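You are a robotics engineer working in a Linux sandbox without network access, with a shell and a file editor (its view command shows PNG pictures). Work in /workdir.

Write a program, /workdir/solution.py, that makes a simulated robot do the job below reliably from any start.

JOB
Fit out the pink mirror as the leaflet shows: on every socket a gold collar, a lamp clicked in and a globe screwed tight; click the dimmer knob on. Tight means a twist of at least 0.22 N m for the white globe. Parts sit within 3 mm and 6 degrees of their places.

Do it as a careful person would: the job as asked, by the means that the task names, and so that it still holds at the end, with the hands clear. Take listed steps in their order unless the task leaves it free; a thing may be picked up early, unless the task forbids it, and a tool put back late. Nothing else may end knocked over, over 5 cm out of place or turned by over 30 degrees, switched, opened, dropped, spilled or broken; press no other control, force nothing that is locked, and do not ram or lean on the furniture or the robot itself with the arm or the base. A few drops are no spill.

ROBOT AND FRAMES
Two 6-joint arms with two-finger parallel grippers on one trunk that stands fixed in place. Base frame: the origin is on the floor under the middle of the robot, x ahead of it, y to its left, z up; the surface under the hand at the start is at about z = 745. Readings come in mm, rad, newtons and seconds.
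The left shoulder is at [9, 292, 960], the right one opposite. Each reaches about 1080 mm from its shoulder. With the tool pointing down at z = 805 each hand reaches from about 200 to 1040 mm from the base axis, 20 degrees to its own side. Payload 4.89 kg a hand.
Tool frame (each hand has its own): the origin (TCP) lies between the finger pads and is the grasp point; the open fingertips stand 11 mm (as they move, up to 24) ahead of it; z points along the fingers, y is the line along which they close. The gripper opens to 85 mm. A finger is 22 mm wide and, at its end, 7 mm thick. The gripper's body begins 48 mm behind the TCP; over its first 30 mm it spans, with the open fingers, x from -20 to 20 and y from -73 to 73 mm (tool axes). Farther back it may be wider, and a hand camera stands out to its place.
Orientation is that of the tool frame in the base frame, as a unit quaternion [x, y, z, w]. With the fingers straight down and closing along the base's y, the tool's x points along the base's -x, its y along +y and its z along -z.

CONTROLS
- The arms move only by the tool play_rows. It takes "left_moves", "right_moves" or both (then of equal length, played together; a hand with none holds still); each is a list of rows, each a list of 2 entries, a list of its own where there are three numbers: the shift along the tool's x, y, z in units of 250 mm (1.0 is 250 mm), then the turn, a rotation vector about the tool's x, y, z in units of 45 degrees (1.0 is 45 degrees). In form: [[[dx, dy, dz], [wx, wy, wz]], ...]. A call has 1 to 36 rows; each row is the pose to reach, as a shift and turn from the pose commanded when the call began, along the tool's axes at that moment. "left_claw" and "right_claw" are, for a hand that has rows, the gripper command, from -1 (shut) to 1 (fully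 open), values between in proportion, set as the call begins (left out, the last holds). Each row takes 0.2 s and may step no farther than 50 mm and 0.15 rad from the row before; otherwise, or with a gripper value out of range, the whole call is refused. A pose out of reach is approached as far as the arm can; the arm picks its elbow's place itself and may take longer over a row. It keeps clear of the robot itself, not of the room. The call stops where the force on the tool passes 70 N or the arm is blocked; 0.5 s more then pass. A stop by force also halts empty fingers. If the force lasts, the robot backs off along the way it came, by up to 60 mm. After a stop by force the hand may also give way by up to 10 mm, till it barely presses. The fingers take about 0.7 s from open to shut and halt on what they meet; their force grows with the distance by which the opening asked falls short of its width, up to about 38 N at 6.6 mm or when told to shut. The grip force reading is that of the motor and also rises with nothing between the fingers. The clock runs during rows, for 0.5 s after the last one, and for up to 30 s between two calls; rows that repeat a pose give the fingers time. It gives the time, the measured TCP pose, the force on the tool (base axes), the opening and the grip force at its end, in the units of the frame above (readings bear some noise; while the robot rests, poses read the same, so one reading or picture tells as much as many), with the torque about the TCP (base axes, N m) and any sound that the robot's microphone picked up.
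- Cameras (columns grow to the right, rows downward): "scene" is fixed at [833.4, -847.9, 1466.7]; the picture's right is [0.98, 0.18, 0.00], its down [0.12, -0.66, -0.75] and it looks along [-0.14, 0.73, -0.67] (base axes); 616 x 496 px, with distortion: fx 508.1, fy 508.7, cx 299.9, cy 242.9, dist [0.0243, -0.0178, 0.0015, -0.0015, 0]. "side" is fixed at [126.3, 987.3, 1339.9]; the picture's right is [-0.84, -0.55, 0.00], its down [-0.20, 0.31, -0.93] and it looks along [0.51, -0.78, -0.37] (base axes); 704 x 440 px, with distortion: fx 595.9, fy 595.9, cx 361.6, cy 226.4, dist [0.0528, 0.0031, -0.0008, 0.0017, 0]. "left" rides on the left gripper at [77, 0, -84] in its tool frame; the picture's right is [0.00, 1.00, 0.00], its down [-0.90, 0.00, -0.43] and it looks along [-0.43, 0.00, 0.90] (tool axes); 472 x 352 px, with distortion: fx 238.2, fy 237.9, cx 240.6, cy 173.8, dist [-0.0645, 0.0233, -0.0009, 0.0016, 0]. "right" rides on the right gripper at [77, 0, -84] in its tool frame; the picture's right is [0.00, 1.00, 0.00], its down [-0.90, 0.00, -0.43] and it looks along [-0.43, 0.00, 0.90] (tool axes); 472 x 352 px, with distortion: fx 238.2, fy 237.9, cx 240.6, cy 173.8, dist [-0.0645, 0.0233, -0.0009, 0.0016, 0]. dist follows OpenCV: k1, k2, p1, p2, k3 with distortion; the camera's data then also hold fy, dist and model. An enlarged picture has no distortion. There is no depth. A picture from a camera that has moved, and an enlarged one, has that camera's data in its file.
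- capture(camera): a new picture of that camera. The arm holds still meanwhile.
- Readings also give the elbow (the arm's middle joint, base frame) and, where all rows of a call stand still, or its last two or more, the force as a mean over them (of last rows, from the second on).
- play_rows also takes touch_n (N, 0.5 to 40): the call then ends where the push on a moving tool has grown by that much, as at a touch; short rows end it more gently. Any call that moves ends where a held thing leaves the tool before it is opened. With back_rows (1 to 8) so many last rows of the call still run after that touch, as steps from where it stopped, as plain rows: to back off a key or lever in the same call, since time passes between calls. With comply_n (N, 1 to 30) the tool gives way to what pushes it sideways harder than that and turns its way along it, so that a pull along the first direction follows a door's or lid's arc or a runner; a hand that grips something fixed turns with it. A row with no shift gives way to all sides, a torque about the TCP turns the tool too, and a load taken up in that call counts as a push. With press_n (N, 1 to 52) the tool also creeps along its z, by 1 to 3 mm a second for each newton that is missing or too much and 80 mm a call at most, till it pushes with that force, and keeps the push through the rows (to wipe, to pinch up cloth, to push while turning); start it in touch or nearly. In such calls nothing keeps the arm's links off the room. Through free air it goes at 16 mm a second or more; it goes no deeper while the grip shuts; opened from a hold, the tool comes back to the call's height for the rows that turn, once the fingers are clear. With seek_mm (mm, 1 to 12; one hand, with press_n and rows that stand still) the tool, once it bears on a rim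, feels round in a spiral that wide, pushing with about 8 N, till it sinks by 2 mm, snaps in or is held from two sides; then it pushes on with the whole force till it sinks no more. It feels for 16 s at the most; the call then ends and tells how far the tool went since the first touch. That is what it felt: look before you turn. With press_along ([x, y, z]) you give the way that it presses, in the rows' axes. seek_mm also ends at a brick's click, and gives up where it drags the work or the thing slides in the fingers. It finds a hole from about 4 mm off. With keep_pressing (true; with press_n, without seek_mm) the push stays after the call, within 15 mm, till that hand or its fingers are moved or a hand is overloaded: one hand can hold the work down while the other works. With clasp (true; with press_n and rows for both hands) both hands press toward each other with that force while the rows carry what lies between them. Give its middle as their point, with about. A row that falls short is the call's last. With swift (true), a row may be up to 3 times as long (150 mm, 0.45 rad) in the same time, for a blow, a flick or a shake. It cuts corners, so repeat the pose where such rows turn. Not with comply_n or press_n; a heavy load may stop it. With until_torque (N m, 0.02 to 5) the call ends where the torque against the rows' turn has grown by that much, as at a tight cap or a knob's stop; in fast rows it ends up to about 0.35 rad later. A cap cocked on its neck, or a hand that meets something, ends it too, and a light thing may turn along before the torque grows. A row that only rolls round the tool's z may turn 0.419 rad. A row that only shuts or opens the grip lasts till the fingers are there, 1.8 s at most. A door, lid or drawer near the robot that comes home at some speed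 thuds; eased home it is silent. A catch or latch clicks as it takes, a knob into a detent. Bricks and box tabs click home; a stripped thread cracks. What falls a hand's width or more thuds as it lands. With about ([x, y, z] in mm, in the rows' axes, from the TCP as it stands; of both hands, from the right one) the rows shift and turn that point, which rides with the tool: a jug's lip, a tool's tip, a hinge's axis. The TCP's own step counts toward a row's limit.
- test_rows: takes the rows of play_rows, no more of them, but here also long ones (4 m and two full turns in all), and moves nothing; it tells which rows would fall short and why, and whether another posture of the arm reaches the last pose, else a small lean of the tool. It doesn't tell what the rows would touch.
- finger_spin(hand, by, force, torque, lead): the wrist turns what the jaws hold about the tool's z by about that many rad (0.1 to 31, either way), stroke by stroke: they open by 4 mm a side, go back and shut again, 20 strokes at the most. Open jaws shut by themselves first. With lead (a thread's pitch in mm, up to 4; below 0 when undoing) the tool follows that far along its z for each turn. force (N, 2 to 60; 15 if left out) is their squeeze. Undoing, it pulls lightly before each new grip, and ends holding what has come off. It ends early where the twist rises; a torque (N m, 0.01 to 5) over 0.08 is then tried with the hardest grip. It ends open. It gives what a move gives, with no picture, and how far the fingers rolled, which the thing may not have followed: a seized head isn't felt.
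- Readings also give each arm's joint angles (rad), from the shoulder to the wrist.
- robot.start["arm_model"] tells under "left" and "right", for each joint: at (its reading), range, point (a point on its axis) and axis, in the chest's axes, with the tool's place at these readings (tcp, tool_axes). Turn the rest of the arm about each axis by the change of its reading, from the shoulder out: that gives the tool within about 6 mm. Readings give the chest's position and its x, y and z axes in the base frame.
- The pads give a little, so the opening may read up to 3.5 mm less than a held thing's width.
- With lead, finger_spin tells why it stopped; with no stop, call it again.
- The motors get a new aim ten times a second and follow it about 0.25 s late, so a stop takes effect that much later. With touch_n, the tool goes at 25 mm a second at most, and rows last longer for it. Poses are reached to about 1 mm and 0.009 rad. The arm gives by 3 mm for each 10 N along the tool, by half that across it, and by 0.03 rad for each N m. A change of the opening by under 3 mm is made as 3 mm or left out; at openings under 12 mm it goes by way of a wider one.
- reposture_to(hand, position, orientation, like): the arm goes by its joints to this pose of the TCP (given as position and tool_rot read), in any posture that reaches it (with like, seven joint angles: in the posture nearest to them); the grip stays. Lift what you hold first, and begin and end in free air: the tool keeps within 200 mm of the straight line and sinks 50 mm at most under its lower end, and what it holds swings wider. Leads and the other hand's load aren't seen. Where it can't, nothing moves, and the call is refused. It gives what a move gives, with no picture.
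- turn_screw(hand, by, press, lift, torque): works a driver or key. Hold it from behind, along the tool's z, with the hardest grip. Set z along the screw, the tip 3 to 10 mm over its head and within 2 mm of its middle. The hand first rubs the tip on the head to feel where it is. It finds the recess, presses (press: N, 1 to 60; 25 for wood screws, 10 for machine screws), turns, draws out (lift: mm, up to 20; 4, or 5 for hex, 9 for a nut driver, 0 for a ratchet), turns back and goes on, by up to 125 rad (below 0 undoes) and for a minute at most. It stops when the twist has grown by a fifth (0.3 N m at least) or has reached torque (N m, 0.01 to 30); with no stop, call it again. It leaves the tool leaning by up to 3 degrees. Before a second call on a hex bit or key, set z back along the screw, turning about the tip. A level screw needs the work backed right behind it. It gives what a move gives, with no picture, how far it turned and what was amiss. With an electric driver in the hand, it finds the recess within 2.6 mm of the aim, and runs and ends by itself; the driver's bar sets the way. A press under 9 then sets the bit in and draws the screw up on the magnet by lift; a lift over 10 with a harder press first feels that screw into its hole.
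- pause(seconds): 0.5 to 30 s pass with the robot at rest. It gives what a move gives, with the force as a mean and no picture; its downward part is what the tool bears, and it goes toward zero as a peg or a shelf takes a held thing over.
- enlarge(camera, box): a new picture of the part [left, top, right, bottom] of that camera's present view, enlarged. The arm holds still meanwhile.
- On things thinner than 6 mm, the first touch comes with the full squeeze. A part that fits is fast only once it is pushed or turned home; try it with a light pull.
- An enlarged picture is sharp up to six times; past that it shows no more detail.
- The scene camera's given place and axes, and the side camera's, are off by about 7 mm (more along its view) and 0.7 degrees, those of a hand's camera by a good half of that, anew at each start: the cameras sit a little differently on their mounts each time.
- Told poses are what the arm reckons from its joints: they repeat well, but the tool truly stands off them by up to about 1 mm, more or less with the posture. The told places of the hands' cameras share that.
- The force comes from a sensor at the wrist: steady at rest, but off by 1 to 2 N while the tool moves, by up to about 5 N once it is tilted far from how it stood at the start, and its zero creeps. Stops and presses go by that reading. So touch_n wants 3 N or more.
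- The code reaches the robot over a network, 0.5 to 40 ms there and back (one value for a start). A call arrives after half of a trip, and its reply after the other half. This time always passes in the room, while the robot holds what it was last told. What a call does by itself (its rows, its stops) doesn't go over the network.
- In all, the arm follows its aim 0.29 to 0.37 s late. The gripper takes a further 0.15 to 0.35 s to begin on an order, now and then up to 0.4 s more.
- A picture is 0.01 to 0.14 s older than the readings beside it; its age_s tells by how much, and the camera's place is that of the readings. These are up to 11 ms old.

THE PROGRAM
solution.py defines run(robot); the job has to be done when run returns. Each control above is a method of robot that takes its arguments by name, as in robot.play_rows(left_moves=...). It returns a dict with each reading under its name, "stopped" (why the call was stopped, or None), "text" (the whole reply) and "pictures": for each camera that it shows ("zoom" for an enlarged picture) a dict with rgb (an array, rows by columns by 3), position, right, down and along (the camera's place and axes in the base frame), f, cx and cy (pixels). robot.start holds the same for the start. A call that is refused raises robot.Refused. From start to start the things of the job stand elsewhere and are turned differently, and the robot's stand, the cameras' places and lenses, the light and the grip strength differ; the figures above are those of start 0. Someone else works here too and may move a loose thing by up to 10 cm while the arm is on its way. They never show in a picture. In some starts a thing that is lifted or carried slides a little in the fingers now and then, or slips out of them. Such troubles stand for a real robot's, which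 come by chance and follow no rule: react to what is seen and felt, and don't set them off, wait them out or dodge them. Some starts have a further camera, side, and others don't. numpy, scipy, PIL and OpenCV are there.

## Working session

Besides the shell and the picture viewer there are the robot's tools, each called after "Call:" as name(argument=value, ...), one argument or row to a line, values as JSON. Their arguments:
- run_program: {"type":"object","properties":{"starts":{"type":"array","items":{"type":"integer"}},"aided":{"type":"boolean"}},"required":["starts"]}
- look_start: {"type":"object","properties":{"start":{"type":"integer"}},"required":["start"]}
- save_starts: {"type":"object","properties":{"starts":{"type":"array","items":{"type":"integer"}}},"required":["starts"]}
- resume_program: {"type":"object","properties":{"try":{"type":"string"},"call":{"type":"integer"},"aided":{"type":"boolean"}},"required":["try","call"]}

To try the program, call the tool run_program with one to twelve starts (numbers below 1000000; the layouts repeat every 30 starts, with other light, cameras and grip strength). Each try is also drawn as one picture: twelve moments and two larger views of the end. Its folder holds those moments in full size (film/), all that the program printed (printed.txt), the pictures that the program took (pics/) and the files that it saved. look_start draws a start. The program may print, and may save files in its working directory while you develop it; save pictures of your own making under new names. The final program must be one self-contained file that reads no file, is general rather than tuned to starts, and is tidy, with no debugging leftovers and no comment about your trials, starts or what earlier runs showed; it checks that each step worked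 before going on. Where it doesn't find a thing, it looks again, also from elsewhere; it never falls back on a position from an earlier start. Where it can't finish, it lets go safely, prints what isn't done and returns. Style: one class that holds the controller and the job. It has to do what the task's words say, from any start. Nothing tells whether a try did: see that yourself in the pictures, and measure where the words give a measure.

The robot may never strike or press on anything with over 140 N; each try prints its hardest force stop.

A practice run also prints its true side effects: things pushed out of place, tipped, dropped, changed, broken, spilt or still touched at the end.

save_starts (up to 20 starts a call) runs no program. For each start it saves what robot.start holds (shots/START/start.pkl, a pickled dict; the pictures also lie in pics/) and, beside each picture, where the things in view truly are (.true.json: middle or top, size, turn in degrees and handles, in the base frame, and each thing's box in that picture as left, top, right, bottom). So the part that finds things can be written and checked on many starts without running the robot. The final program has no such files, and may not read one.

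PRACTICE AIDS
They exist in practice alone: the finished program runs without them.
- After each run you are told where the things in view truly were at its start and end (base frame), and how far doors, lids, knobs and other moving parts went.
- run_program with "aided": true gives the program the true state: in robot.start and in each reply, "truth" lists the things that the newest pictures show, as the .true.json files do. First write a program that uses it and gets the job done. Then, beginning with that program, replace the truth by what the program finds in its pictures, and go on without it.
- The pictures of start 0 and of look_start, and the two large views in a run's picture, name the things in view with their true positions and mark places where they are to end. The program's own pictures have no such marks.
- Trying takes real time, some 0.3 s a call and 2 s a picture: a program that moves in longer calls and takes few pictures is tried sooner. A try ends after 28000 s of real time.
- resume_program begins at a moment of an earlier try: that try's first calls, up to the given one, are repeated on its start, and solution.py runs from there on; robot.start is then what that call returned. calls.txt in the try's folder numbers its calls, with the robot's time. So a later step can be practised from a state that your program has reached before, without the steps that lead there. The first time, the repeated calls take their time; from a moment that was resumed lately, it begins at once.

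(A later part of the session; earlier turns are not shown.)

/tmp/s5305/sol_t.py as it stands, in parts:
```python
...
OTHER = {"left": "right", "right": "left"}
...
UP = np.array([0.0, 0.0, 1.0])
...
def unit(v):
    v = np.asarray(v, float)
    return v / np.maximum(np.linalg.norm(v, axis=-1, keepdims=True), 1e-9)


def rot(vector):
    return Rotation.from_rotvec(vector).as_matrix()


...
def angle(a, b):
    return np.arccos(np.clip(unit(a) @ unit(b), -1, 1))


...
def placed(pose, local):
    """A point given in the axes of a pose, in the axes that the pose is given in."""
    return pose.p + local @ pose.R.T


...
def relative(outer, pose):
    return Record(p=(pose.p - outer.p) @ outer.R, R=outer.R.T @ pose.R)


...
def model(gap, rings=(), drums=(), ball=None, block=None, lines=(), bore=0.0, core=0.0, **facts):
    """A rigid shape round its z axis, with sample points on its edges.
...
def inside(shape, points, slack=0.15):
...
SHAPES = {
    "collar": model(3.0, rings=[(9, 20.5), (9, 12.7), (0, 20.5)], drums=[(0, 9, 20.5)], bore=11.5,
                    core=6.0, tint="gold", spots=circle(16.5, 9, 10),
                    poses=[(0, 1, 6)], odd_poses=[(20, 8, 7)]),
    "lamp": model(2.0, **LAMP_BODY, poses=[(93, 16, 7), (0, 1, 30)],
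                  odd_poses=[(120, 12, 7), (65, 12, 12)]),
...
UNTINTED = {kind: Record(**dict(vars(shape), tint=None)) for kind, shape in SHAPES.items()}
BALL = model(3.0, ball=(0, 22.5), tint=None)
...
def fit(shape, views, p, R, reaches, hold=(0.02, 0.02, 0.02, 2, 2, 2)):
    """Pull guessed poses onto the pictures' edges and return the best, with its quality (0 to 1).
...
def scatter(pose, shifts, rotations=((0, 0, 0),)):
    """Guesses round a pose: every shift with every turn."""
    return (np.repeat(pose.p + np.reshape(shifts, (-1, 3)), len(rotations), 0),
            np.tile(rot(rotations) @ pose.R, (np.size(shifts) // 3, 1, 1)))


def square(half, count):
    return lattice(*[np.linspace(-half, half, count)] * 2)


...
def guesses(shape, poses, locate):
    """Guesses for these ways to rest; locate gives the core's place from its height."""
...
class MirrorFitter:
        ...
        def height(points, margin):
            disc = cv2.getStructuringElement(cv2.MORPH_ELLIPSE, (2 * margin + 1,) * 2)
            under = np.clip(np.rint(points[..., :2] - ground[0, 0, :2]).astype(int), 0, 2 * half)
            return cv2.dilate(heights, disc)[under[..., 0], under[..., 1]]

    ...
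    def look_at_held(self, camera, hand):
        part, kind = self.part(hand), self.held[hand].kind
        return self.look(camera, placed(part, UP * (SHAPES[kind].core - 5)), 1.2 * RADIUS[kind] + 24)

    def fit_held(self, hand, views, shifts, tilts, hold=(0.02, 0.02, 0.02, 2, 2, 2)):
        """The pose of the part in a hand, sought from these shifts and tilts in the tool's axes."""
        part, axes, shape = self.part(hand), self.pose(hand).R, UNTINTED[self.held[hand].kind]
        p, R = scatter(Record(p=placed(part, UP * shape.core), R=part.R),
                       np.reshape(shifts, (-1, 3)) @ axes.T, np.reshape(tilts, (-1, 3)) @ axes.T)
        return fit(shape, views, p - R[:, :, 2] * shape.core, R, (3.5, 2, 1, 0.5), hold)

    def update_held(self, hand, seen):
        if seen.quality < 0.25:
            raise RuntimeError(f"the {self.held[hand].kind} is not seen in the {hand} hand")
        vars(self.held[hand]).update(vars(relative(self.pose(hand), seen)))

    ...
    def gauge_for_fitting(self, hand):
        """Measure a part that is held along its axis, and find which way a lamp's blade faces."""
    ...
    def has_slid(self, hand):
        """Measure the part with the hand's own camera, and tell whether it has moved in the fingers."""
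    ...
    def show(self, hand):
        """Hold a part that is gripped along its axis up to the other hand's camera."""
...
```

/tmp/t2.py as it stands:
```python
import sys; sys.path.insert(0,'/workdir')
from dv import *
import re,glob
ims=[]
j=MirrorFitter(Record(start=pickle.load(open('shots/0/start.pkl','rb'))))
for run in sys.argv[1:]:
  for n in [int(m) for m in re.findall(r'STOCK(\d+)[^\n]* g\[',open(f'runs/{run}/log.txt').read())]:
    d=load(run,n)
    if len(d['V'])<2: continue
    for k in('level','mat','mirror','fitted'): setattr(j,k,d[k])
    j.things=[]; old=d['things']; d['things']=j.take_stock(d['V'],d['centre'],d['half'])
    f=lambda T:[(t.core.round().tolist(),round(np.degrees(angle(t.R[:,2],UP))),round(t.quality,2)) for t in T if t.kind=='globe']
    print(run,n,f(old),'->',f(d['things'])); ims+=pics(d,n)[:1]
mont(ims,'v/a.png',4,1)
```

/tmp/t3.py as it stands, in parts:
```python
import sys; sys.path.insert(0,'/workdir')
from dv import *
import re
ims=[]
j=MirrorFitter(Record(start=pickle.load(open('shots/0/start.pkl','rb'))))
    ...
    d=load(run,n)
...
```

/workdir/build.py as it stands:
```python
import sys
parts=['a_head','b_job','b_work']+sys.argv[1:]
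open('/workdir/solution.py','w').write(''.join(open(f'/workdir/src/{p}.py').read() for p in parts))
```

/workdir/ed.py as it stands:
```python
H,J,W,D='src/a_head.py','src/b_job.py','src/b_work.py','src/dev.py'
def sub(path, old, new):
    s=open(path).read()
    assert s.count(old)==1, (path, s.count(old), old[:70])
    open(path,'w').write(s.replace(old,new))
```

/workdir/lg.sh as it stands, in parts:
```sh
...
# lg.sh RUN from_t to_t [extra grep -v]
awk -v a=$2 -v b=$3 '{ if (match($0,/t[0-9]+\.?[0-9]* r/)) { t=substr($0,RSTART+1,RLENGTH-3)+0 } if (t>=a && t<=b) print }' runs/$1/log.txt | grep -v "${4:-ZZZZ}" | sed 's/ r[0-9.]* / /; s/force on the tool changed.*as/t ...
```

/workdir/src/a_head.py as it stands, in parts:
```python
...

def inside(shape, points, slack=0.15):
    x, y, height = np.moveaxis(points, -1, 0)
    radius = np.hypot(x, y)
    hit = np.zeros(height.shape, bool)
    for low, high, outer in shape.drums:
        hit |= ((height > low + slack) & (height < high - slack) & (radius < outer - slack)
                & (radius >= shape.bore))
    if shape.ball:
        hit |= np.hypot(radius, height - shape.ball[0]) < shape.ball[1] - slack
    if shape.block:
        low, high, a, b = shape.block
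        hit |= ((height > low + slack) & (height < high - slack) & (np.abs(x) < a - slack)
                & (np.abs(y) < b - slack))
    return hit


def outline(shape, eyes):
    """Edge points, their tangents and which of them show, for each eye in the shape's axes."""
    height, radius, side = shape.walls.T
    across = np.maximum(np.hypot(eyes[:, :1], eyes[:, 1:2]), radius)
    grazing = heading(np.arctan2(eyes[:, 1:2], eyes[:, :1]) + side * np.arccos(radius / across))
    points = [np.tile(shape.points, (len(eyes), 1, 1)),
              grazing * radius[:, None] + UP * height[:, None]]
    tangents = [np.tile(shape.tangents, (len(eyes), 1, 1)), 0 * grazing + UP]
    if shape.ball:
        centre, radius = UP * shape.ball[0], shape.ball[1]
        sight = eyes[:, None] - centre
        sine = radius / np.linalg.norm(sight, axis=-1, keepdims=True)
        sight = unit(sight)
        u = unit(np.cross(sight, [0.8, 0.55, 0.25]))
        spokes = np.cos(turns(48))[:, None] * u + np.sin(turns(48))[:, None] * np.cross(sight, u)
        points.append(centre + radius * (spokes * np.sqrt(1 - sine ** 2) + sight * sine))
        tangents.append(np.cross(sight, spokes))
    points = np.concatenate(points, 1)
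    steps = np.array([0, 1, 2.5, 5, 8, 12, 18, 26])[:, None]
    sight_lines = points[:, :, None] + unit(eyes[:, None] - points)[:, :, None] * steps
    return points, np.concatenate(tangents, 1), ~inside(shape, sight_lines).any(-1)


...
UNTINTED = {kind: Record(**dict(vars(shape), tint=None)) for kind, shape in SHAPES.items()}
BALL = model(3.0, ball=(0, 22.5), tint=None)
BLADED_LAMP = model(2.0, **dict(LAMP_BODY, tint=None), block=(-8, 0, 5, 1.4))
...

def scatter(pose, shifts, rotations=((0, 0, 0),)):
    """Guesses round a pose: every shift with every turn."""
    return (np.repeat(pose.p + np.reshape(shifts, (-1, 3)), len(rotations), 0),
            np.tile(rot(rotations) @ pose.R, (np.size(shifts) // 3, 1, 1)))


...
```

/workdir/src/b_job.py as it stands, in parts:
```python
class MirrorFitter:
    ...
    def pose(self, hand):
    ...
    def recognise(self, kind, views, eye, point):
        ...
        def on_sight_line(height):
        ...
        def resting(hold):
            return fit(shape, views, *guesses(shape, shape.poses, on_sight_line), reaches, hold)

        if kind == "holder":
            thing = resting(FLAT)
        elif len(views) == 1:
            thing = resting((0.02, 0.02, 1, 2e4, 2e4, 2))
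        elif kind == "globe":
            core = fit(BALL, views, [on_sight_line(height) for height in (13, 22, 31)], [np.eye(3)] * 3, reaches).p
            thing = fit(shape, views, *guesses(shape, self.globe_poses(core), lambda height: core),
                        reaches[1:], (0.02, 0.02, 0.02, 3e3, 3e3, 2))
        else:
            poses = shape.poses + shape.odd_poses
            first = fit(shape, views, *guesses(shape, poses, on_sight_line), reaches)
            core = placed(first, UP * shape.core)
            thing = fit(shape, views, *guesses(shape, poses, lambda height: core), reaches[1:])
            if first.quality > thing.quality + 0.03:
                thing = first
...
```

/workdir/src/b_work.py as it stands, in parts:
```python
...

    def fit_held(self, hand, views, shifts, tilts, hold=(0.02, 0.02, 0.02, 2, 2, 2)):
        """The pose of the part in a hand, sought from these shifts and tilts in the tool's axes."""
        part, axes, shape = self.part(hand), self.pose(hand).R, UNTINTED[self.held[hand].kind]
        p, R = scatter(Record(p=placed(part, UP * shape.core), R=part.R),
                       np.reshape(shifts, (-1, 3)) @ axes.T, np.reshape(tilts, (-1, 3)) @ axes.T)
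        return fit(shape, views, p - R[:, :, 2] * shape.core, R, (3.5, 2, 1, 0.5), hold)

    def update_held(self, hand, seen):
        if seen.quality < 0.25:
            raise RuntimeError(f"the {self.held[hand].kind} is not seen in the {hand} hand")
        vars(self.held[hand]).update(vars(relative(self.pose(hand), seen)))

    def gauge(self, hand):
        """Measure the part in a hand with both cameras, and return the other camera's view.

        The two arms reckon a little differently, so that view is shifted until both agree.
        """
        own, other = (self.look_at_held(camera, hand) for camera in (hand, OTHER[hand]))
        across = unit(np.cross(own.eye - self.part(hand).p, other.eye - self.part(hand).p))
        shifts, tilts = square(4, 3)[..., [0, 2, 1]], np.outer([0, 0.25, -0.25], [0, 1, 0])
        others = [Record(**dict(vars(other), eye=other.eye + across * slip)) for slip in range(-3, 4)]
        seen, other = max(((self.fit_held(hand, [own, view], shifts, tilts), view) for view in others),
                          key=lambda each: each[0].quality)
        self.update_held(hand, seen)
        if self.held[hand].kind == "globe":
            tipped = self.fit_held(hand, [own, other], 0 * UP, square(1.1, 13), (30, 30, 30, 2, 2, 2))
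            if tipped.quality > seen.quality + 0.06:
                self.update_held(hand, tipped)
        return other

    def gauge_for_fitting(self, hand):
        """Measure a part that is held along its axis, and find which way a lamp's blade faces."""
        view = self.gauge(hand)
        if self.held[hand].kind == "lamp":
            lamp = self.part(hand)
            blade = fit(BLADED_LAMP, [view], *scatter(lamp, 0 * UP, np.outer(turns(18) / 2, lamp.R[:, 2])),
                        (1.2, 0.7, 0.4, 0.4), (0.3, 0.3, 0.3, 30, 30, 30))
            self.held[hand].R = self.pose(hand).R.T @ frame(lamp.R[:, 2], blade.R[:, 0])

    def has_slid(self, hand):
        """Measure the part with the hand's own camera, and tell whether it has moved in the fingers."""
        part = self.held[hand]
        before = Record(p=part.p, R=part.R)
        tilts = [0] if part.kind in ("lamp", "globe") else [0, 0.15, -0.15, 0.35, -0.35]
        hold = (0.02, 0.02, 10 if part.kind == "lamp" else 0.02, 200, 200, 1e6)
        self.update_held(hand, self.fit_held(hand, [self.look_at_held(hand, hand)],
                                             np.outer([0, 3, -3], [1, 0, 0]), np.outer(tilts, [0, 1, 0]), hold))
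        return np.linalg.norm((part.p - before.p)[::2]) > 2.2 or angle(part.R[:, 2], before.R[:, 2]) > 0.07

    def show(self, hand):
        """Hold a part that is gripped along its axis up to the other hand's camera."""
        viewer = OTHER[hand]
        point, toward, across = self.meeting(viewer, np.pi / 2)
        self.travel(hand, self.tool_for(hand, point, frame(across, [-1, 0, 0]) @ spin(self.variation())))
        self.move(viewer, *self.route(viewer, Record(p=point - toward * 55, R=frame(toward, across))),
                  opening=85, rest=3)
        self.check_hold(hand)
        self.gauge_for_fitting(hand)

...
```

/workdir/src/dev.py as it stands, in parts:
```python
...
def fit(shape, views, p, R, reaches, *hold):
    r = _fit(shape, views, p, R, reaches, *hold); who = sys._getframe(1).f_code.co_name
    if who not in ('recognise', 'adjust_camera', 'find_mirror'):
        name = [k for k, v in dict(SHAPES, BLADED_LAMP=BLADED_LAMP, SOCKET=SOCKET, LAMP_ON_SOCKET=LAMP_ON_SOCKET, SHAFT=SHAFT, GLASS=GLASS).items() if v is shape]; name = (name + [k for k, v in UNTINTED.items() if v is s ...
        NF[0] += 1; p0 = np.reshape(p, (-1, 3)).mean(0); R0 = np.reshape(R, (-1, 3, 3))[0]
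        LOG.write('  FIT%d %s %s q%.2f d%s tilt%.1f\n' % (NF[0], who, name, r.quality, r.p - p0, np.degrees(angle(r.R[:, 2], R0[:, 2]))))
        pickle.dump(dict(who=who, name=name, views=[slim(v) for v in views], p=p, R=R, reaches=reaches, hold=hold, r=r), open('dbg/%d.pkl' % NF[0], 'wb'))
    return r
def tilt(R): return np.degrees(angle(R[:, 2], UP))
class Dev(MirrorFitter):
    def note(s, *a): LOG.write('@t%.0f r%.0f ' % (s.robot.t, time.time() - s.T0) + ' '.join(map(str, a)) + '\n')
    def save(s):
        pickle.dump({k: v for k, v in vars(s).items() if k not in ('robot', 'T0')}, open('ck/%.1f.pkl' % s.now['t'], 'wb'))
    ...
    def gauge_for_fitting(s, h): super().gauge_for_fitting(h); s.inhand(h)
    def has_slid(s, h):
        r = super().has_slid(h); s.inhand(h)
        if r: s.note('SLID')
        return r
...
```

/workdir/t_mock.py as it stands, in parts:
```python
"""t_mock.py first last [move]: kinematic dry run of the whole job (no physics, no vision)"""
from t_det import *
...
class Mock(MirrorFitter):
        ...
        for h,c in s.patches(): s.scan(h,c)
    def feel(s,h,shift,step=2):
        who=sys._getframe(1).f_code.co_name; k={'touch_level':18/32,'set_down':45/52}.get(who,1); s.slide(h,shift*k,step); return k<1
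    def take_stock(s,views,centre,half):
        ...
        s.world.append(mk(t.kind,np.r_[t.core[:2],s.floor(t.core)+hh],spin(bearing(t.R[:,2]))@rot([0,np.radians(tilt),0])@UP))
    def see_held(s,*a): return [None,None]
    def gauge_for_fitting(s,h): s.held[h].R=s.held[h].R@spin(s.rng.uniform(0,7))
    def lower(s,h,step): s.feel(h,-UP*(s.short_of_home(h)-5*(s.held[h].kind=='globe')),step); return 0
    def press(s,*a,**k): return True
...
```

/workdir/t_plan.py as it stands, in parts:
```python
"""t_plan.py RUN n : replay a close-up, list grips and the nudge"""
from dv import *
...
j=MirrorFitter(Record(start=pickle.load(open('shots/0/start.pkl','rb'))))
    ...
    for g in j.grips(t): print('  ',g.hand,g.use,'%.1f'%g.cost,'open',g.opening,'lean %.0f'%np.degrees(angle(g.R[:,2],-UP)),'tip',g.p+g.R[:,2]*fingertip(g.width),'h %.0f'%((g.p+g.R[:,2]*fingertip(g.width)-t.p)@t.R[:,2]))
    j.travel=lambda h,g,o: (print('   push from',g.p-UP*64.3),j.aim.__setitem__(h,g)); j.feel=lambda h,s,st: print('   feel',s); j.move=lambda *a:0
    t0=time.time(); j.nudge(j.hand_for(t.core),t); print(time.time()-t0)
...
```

View /workdir/v/b.png

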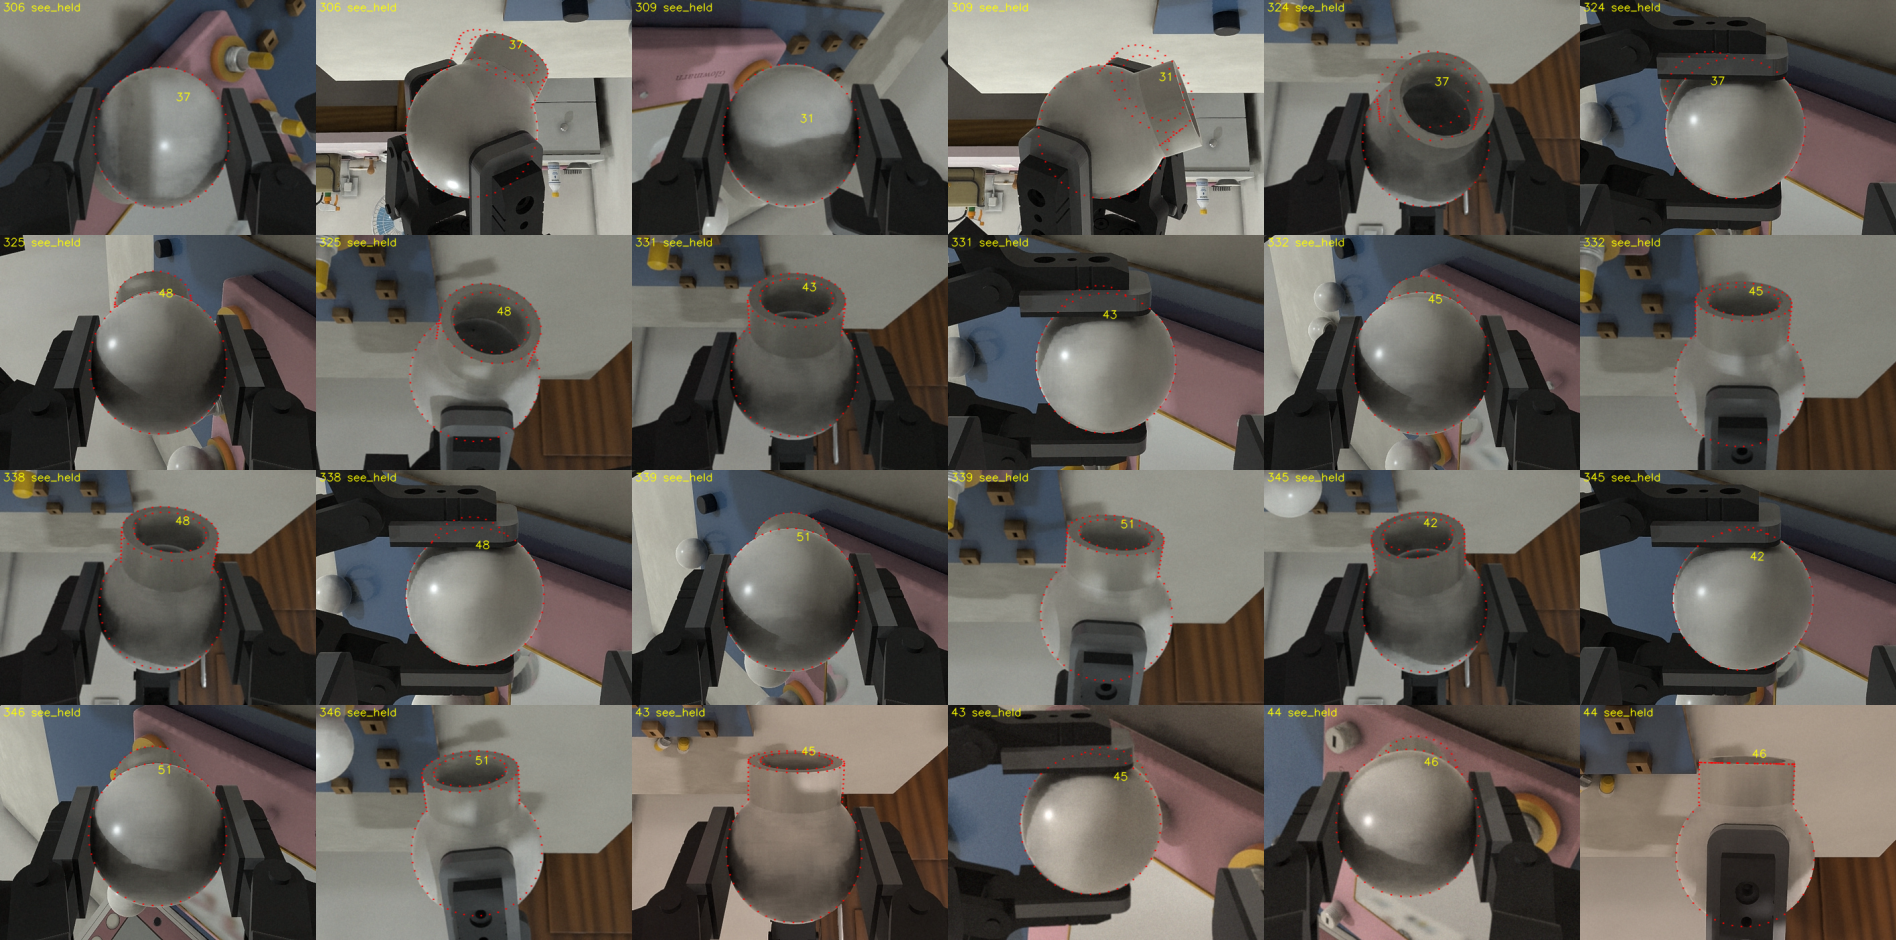

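```bash
cd /workdir; python3 - <<'E'
from ed import *
sub(H,'BALL = model(3.0, ball=(0, 22.5), tint=None)','BALL = model(3.0, ball=(30.5, 22.5), core=30.5, tint=None)')
sub(H,'def inside(shape, points, slack=0.15):','def inside(shape, points, slack):')
sub(H,'''    steps = np.array([0, 1, 2.5, 5, 8, 12, 18, 26])[:, None]
    sight_lines = points[:, :, None] + unit(eyes[:, None] - points)[:, :, None] * steps
    return points, np.concatenate(tangents, 1), ~inside(shape, sight_lines).any(-1)''','''    steps = np.array([0, 1, 2.5, 5, 8, 12, 18, 26])
    sight_lines = points[:, :, None] + unit(eyes[:, None] - points)[:, :, None] * steps[:, None]
    hidden = inside(shape, sight_lines, 0.15 - 0.08 * steps * bool(shape.ball)).any(-1)
    return points, np.concatenate(tangents, 1), ~hidden''')
sub(J,'''            core = fit(BALL, views, [on_sight_line(height) for height in (13, 22, 31)], [np.eye(3)] * 3, reaches).p
''','''            ball = fit(BALL, views, *guesses(BALL, [(0, 1, 13), (0, 1, 22), (0, 1, 31)], on_sight_line), reaches)
            core = placed(ball, UP * BALL.core)
''')
s=open(W).read()
a=s.index('    def fit_held('); b=s.index('    def gauge_for_fitting(')
s=s[:a]+'''    def update_held(self, hand, seen):
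        if seen.quality < 0.25:
            raise RuntimeError(f"the {self.held[hand].kind} is not seen in the {hand} hand")
        vars(self.held[hand]).update(vars(relative(self.pose(hand), seen)))

    def gauge(self, hand):
        """Measure the part in a hand with both cameras, and return the other camera's view.

        The two arms reckon a little differently, so that view is shifted until both agree.
        """
        kind, part, axes = self.held[hand].kind, self.part(hand), self.pose(hand).R.T
        own, other = (self.look_at_held(camera, hand) for camera in (hand, OTHER[hand]))
        across = unit(np.cross(own.eye - part.p, other.eye - part.p))
        shape, reaches = BALL if kind == "globe" else UNTINTED[kind], (3.5, 2, 1, 0.5)
        tried = scatter(part, square(4, 3)[..., :2] @ axes[::2], np.outer([0, 0.25, -0.25], axes[1]), shape.core)
        others = [Record(**dict(vars(other), eye=other.eye + across * slip)) for slip in range(-3, 4)]
        seen, other = max(((fit(shape, [own, view], *tried, reaches), view) for view in others),
                          key=lambda each: each[0].quality)
        if kind == "globe":
            tried = scatter(seen, 0 * UP, square(1.1, 17).reshape(-1, 3) @ seen.R.T, shape.core)
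            seen = fit(UNTINTED[kind], [own, other], *tried, reaches[1:] + reaches[-1:])
        self.update_held(hand, seen)
        return other

'''+s[b:]
open(W,'w').write(s)
s=open(W).read()
a=s.index('    def has_slid('); b=s.index('    def show(')
s=s[:a]+'''    def has_slid(self, hand):
        """Measure the part with the hand's own camera, and tell whether it has moved in the fingers."""
        kind, part, axes = self.held[hand].kind, self.part(hand), self.pose(hand).R.T
        tilts = [0] if kind in ("lamp", "globe") else [0, 0.15, -0.15, 0.35, -0.35]
        tried = scatter(part, np.outer([0, 3, -3], axes[0]), np.outer(tilts, axes[1]), SHAPES[kind].core)
        seen = fit(UNTINTED[kind], [self.look_at_held(hand, hand)], *tried, (3.5, 2, 1, 0.5),
                   (0.02, 0.02, 10 if kind == "lamp" else 0.02, 200, 200, 1e6))
        self.update_held(hand, seen)
        return np.linalg.norm(axes[::2] @ (seen.p - part.p)) > 2.6 or angle(seen.R[:, 2], part.R[:, 2]) > 0.07

'''+s[b:]
open(W,'w').write(s)
sub(H,'''def scatter(pose, shifts, rotations=((0, 0, 0),)):
    """Guesses round a pose: every shift with every turn."""
    return (np.repeat(pose.p + np.reshape(shifts, (-1, 3)), len(rotations), 0),
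            np.tile(rot(rotations) @ pose.R, (np.size(shifts) // 3, 1, 1)))
''','''def scatter(pose, shifts, rotations=((0, 0, 0),), pivot=0.0):
    """Guesses round a pose: every shift with every turn about the point at this height."""
    pivots = np.repeat(placed(pose, UP * pivot) + np.reshape(shifts, (-1, 3)), len(rotations), 0)
    axes = np.tile(rot(rotations) @ pose.R, (np.size(shifts) // 3, 1, 1))
    return pivots - axes[:, :, 2] * pivot, axes
''')
E
python3 /tmp/t3.py 020_start46 014_start2 | sed 's/np.float64//g';  python3 /tmp/t2.py 020_start46 014_start2 | sed 's/np.float64//g'
```

```text
306 [(0.59)] axis [ 46.4  27.3 -19.6] was [ 15.9  -5.5 -54.8] 0.4s
309 [(0.57)] axis [ 46.1  27.8 -19.7] was [ 33.8  -5.4 -45.9] 0.4s
324 [(0.5)] axis [-50.1  -9.2  26.3] was [-52.4  -1.6  23.1] 0.4s
325 [(0.37)] axis [ -7.4   2.  -56.8] was [ -5.9   5.  -56.8] 0.4s
331 [(0.43)] axis [-57.1  -2.3   4.2] was [-57.1  -0.6   5.2] 0.4s
332 [(0.44)] axis [ -1.3  -1.3 -57.3] was [  0.2  -0.  -57.3] 0.4s
338 [(0.44)] axis [-56.9  -6.9   1.4] was [-57.   -4.1   4.7] 0.4s
339 [(0.52)] axis [ -0.9  -0.9 -57.3] was [  0.2  -1.  -57.3] 0.4s
345 [(0.44)] axis [-57.    3.6   4.9] was [-56.9   6.4   0.7] 0.4s
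346 [(0.52)] axis [ -2.    3.5 -57.2] was [ -0.5   3.7 -57.2] 0.3s
43 [(0.39)] axis [-55.1  -1.  -15.9] was [-55.5  -1.2 -14. ] 0.3s
44 [(0.5)] axis [  0.5  -4.4 -57.1] was [  1.6  -0.2 -57.3] 0.3s
020_start46 292 [([727.0, -190.0, 785.0], 0, (0.9)), ([811.0, -191.0, 785.0], 0, (0.88))] -> [([727.0, -190.0, 785.0], 0, (0.91)), ([811.0, -191.0, 785.0], 0, (0.88))]
020_start46 297 [([726.0, -191.0, 786.0], 0, (0.84))] -> [([726.0, -191.0, 786.0], 0, (0.85))]
020_start46 302 [([898.0, -247.0, 772.0], 0, (0.73))] -> [([898.0, -247.0, 773.0], 64, (0.71))]
020_start46 322 [([716.0, -349.0, 774.0], 60, (0.86)), ([706.0, -262.0, 774.0], 57, (0.59))] -> [([716.0, -349.0, 775.0], 81, (0.78)), ([706.0, -262.0, 774.0], 80, (0.7))]
020_start46 329 [([441.0, 6.0, 766.0], 78, (0.78))] -> [([441.0, 6.0, 766.0], 79, (0.81))]
020_start46 336 [([813.0, -418.0, 767.0], 80, (0.53))] -> [([813.0, -418.0, 767.0], 78, (0.72))]
020_start46 343 [([717.0, -350.0, 776.0], 79, (0.52))] -> [([717.0, -350.0, 776.0], 77, (0.72))]
014_start2 36 [([775.0, -291.0, 784.0], 0, (0.88))] -> [([775.0, -291.0, 784.0], 0, (0.88))]
014_start2 41 [([932.0, -394.0, 776.0], 75, (0.62))] -> [([932.0, -394.0, 775.0], 65, (0.75))]
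```

View /workdir/v/b.png

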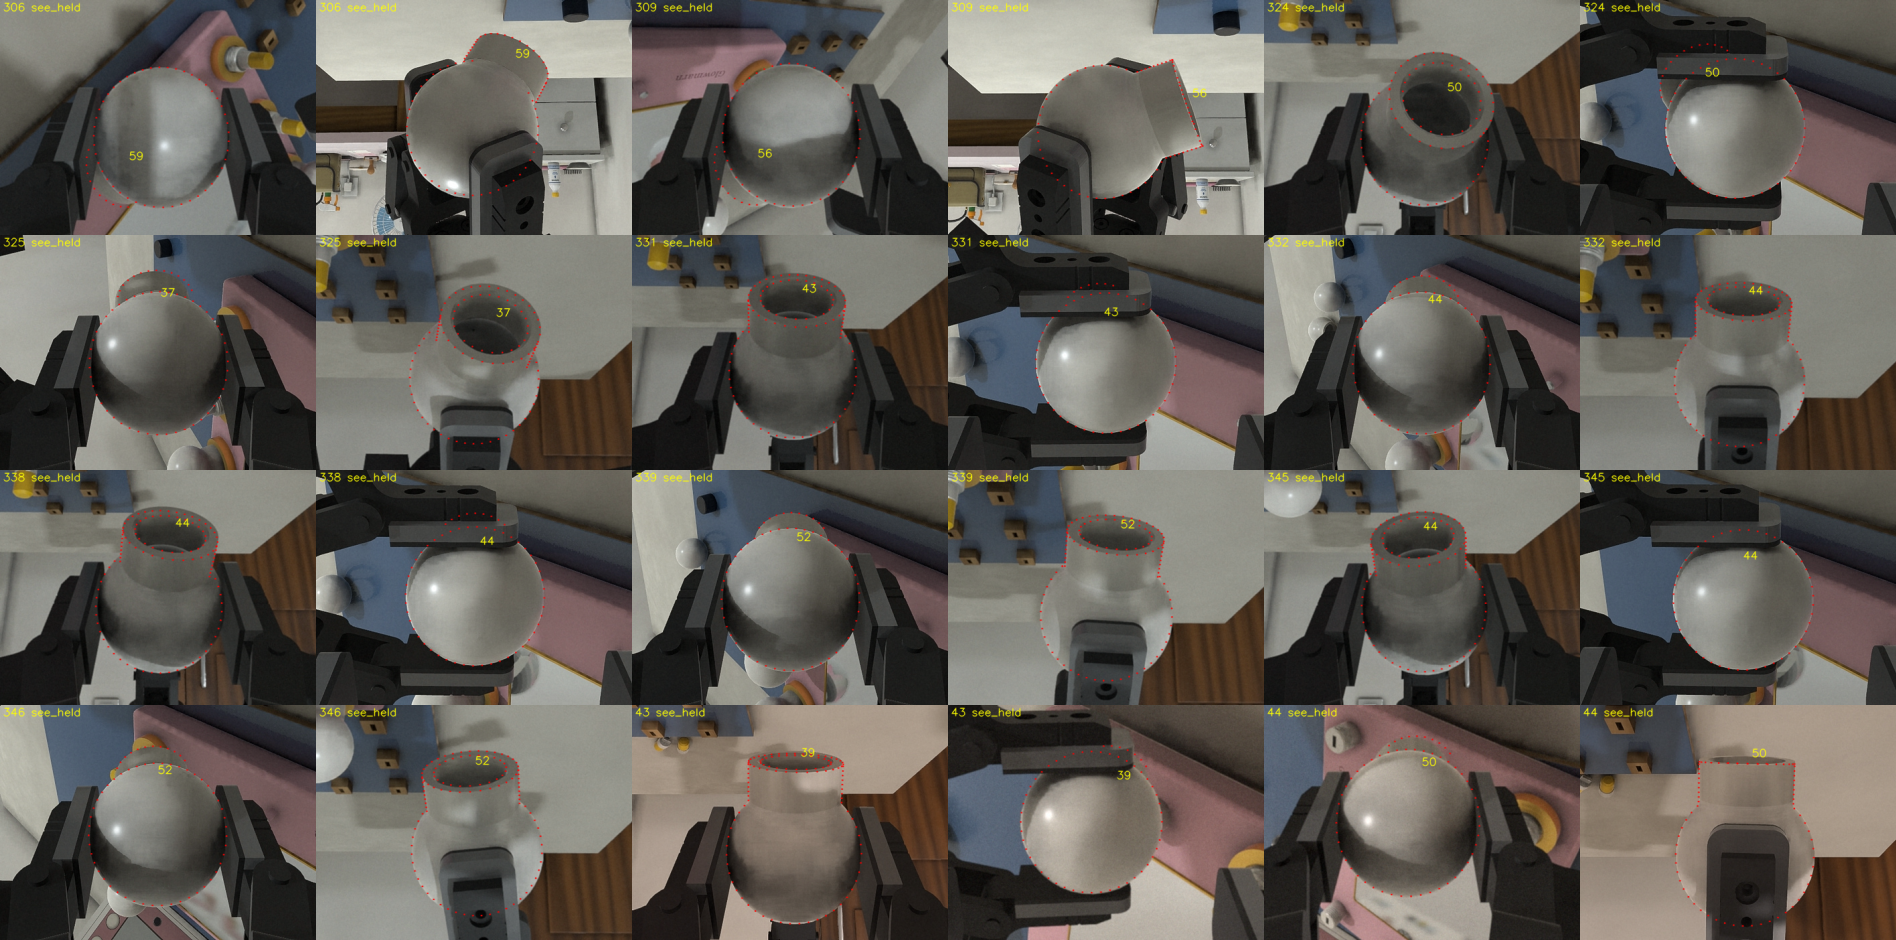

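```bash
cd /workdir; python3 - <<'E'
from ed import *
sub(D,'''    if who not in ('recognise', 'adjust_camera', 'find_mirror'):
        name =''','''    def dump(who=who):
        name =''')
sub(D,'''open('dbg/%d.pkl' % NF[0], 'wb'))
    return r
''','''open('dbg/%d.pkl' % NF[0], 'wb'))
    if who == '<genexpr>': LAST[id(r)] = (r, dump)
    elif who not in ('recognise', 'resting', 'adjust_camera', 'find_mirror'): dump()
    return r
LAST = {}
''')
sub(D,'''    def has_slid(s, h):''','''    def update_held(s, h, seen):
        if id(seen) in LAST: LAST[id(seen)][1]('gauge')
        LAST.clear(); super().update_held(h, seen)
    def has_slid(s, h):''')
sub('t_mock.py','''    def feel(s,h,shift,step=2):
        who''','''    def feel(s,h,goal,step=5):
        shift=goal-s.pose(h).p; who''')
sub('t_mock.py','''    def see_held(s,*a): return [None,None]''','''    def gauge(s,*a): return None
    def has_slid(s,*a): return False''')
sub('t_mock.py','s.feel(h,-UP*(s.short','s.feel(h,s.pose(h).p-UP*(s.short')
sub('t_plan.py','j.move=lambda *a:0','j.move=j.slide=lambda *a,**k:0')
E
(python3 t_mock.py 0 15 0.3 > /tmp/m1.txt 2>&1 &  python3 t_mock.py 15 30 0.3 > /tmp/m2.txt 2>&1; wait); cat /tmp/m1.txt /tmp/m2.txt | cut -c1-260; python3 build.py dev d_full
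```

```text
0 t971 gap 208 {'c-shift': 1, 'l-shift': 1} {} {}
1 t955 gap 94 {'l-shift': 1} {} {}
2 t1067 gap 209 {'pull': 1, 'c-shift': 2, 'l-shift': 1, 'g-shift': 2} {} {}
3 t942 gap 140 {'l-shift': 1} {} {}
4 t969 gap 117 {'l-shift': 2} {'leaflet pick<pick': 4, 'leaflet feel<pick': 10, 'leaflet set_grip<close_on': 1} {}
5 t970 gap 117 {'l-shift': 2} {} {}
6 t982 gap 169 {'c-shift': 1, 'l-shift': 2, 'g-shift': 1} {} {}
7 t951 gap 290 {'l-shift': 1} {} {}
8 t952 gap 135 {'l-shift': 2} {} {}
9 t1011 gap 159 {'c-shift': 1, 'l-shift': 3} {} {}
10 t1011 gap 174 {'l-shift': 4} {} {}
11 t910 gap 118 {} {} {}
12 t1021 gap 94 {'l-shift': 3} {} {}
13 t1027 gap 96 {'l-shift': 3} {'leaflet look_down<close_up': 5} {}
14 t1012 gap 158 {'l-shift': 3} {} {}
15 t910 gap 172 {} {} {}
16 t933 gap 135 {'l-shift': 2} {} {}
17 t961 gap 133 {'l-shift': 1} {} {}
18 t929 gap 146 {'l-shift': 1} {} {}
19 t997 gap 153 {'l-shift': 3} {} {}
20 t984 gap 161 {'l-shift': 1, 'nudge': 1} {} {}
21 t1009 gap 95 {'l-shift': 5} {} {}
22 t915 gap 186 {} {} {}
23 t985 gap 209 {'c-shift': 1, 'nudge': 1} {} {}
24 t972 gap 209 {'c-shift': 1, 'l-shift': 2} {} {}
25 t959 gap 153 {'nudge': 0, 'l-shift': 1, 'g-shift': 1} {'clash collar [617. 139. 760.]': 1, 'hit feel<pick': 1, 'hit set_grip<close_on': 1} {}
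26 t1009 gap 153 {'l-shift': 3} {'leaflet feel<pick': 2, 'leaflet set_grip<close_on': 1} {}
27 t996 gap 152 {'c-shift': 1, 'l-shift': 1, 'g-shift': 1} {} {}
28 t939 gap 188 {'l-shift': 1} {} {}
29 t952 gap 123 {'l-shift': 2} {} {}
```

Call:
run_program(
  starts=[63],
)

```text
start 63: the program ran to its end; ended at 1258 s after 821 calls; force stops 0; side effects: none; picture: runs/021_start63/film.png
truly, at the start (base frame, mm): pink vanity mirror middle [655.0, -40.0, 779.0], turned -90.0 degrees; gold collar middle [811.0, 337.0, 758.0], turned 94.0 degrees; gold collar middle [823.0, 239.0, 758.0], turned -132.0 degrees; gold collar middle [780.0, 161.0, 758.0], turned -90.0 degrees; gold collar middle [673.0, 317.0, 758.0], turned 94.0 degrees; gold collar middle [741.0, 239.0, 758.0], turned 81.0 degrees; gold collar middle [684.0, 171.0, 758.0], turned -111.0 degrees; yellow lamp capsule middle [625.0, 305.0, 774.0], turned -90.0 degrees; white globe middle [760.0, -240.0, 781.0], turned -90.0 degrees; yellow lamp capsule middle [628.0, 344.0, 760.0], turned 96.0 degrees; white globe middle [749.0, -482.0, 766.0], turned 117.0 degrees; yellow lamp capsule middle [631.0, 275.0, 761.0], turned 139.0 degrees; white globe middle [748.0, -364.0, 775.0], turned 154.0 degrees; yellow lamp capsule middle [499.0, 104.0, 752.0], turned -174.0 degrees; white globe middle [675.0, -240.0, 781.0], turned -90.0 degrees; yellow lamp capsule middle [550.0, 383.0, 752.0], turned -57.0 degrees
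truly, at the end (base frame, mm): pink vanity mirror middle [655.0, -40.0, 779.0], turned -90.0 degrees; gold collar middle [655.0, 75.0, 788.0], turned 63.0 degrees; gold collar middle [733.0, 75.0, 788.0], turned -144.0 degrees; gold collar middle [654.0, -156.0, 788.0], turned -119.0 degrees; gold collar middle [576.0, -154.0, 788.0], turned 59.0 degrees; gold collar middle [577.0, 76.0, 788.0], turned 62.0 degrees; gold collar middle [732.0, -156.0, 788.0], turned -134.0 degrees; yellow lamp capsule middle [732.0, -155.0, 814.0], turned -90.0 degrees; white globe middle [732.0, -155.0, 820.0], turned -22.0 degrees; yellow lamp capsule middle [655.0, 75.0, 814.0], turned 89.0 degrees; white globe middle [655.0, 75.0, 820.0], turned -150.0 degrees; yellow lamp capsule middle [577.0, 75.0, 814.0], turned 90.0 degrees; white globe middle [576.0, -155.0, 820.0], turned -169.0 degrees; yellow lamp capsule middle [576.0, -155.0, 814.0], turned 95.0 degrees; white globe middle [733.0, 75.0, 820.0], turned -7.0 degrees; yellow lamp capsule middle [733.0, 75.0, 814.0], turned 88.0 degrees
The mirror is fitted out.
sim 1257.6 real 1741 mishaps 0
```

View /workdir/runs/021_start63/film.png

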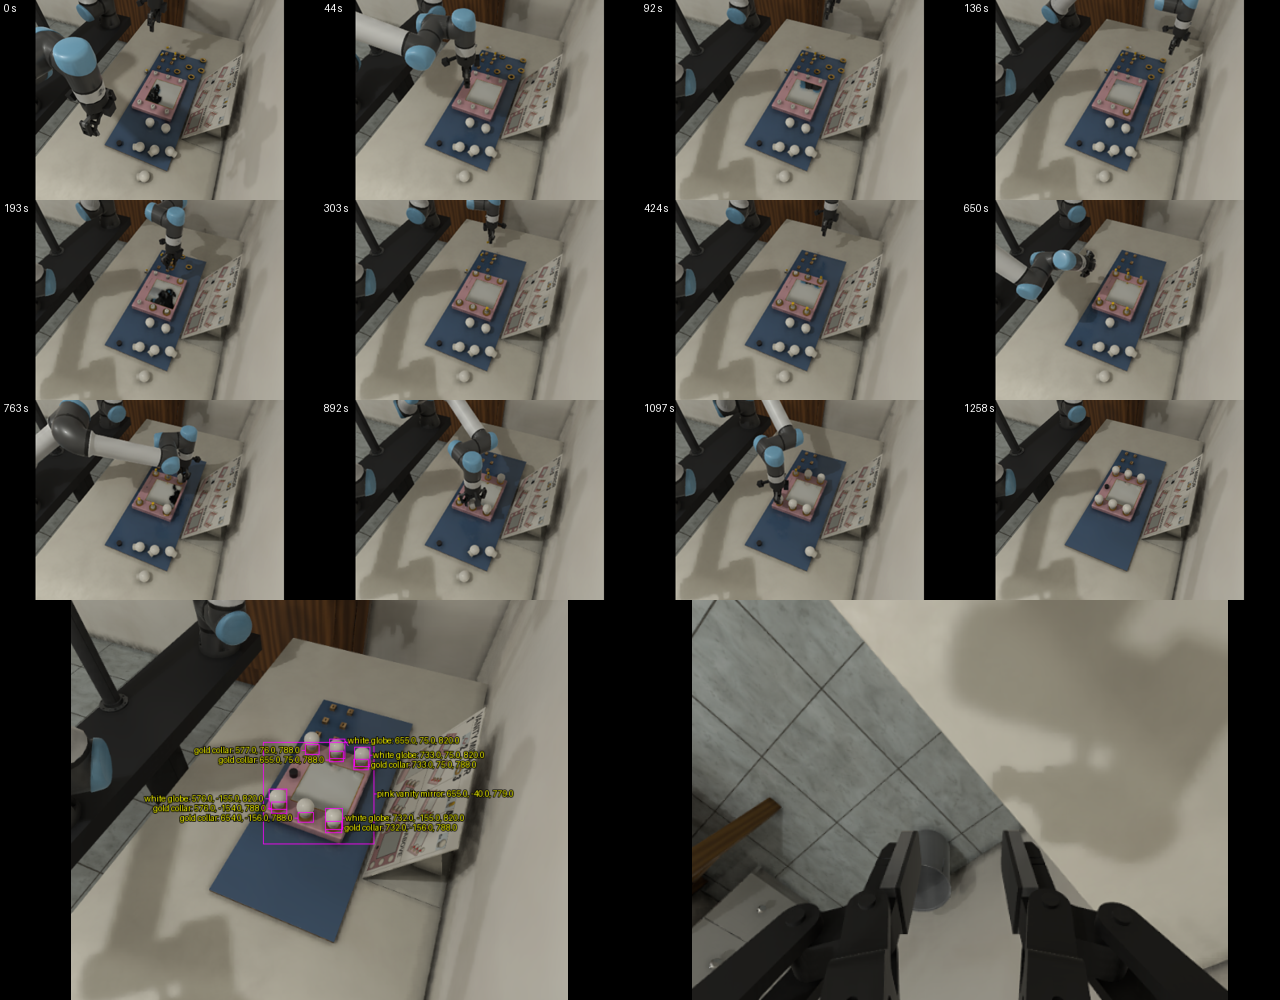

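```bash
cd /workdir; cat > sm.sh <<'E'
#!/bin/bash
# sm.sh RUN : short summary of a dev run
L=runs/$1/log.txt
grep -E '^@.*( cal |TROUBLE|SLID|nudge|GIVING)' $L | sed 's/  */ /g' | cut -c1-170
echo "picks:"; grep -E '^@.* pick ' $L | awk '{t=$1; k=$4; for(i=1;i<=NF;i++){if($i=="tilt"){printf "%s %s t%s %s %s c%s l%s | ",t,k,$(i+1),substr($(i+2),1,1),$(i+3),$(i+5),$(i+7)}}}'; echo
echo "presses:"; grep -E 'press<' $L | grep press_n | sed -E 's/.*t([0-9]+)\.[0-9] r[0-9.]* press<([a-z_]*).*(press_n=[0-9]*)( seek_mm=[0-9]*)?.* q[-0-9.]* (.*)/\1 \2 \3\4 \5/' | cut -c1-150
echo "low fits:"; grep -E 'FIT' $L | awk '{q=substr($4,2)+0; if(q<0.4) printf "%s %s %s %s; ",$1,$2,$3,$4}'; echo
echo "final torques:"; grep -B1 'set_grip<let_go' $L | grep 'roll<tighten' | sed -E 's/.* T([-0-9.]*) .*/\1/' | tr '\n' ' '; echo
E
chmod +x sm.sh; ./sm.sh 021_start63; grep -E 'short' runs/021_start63/log.txt | tr -d '\n' | sed 's/short//g'
```

```text
@t30 r27 cal left [ 1.5 -3.5 5.7] [ 0.1 -0. -0.1] 753.3000000000001 [654.7 -39.8 753.3] 0.21170140322682973
@t56 r51 cal right [2.1 1.4 6.3] [ 0.3 0. -0.1] 753.4000000000001 [654. -40. 753.4] 0.4862388340053868
picks:
@t107 collar t0 r fit c-0.3 l0 | @t136 collar t0 l fit c-0.3 l0 | @t157 collar t0 l fit c-0.3 l0 | @t182 collar t0 l fit c-0.3 l0 | @t205 collar t0 l fit c-0.3 l0 | @t227 collar t0 l fit c-0.3 l0 | @t250 lamp t0 l fit c-0.3 l0 | @t292 lamp t93 l pass c0.3 l0 | @t344 lamp t93 r shift c1.8 l0 | @t366 lamp t93 l pass c0.1 l0 | @t426 lamp t127 l pass c2.2 l24 | @t484 lamp t93 l shift c3.8 l0 | @t514 lamp t93 r pass c-0.2 l0 | @t561 lamp t93 l shift c4.3 l0 | @t584 lamp t93 l pass c0.1 l0 | @t631 globe t0 r fit c-0.3 l0 | @t713 globe t0 r fit c-0.3 l0 | @t796 globe t79 r pass c0.7 l12 | @t910 globe t80 r pass c0.6 l12 | @t1020 globe t79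 r pass c0.8 l12 | @t1131 globe t68 r pass c2.6 l24 | @t1225 knob t0 r fit c-0.3 l0 | 
presses:
280 click_in press_n=25  ['heard: snap']
334 click_in press_n=25  ['heard: snap']
410 click_in press_n=25  ['heard: snap']
467 click_in press_n=25  ['heard: snap']
551 click_in press_n=25  ['heard: snap']
621 click_in press_n=25  ['heard: snap']
1242 click_in press_n=25  
1249 click_in press_n=32 seek_mm=3 row 12 (right hand): it sank and bears again, or is held from tw ['the right tool went since the first touch: [-1.0
low fits:
FIT64 has_slid lamp q0.36; 
final torques:
0.42 0.43 0.38 0.36 0.38 0.37 
   24.1   -0.5   24.0   -0.8   23.8   -0.8   24.9   -0.4   23.7   -0.2   24.7   -0.4   10.5   1.3   10.7   1.7   11.3   7.8   11.5   8.3   11.5   7.3   11.4   1.9   42.7   5.1   42.4   6.0   43.1   5.6   42.4   6.0   43.1   6.0   42.8   6.4   14.4   11.8
```

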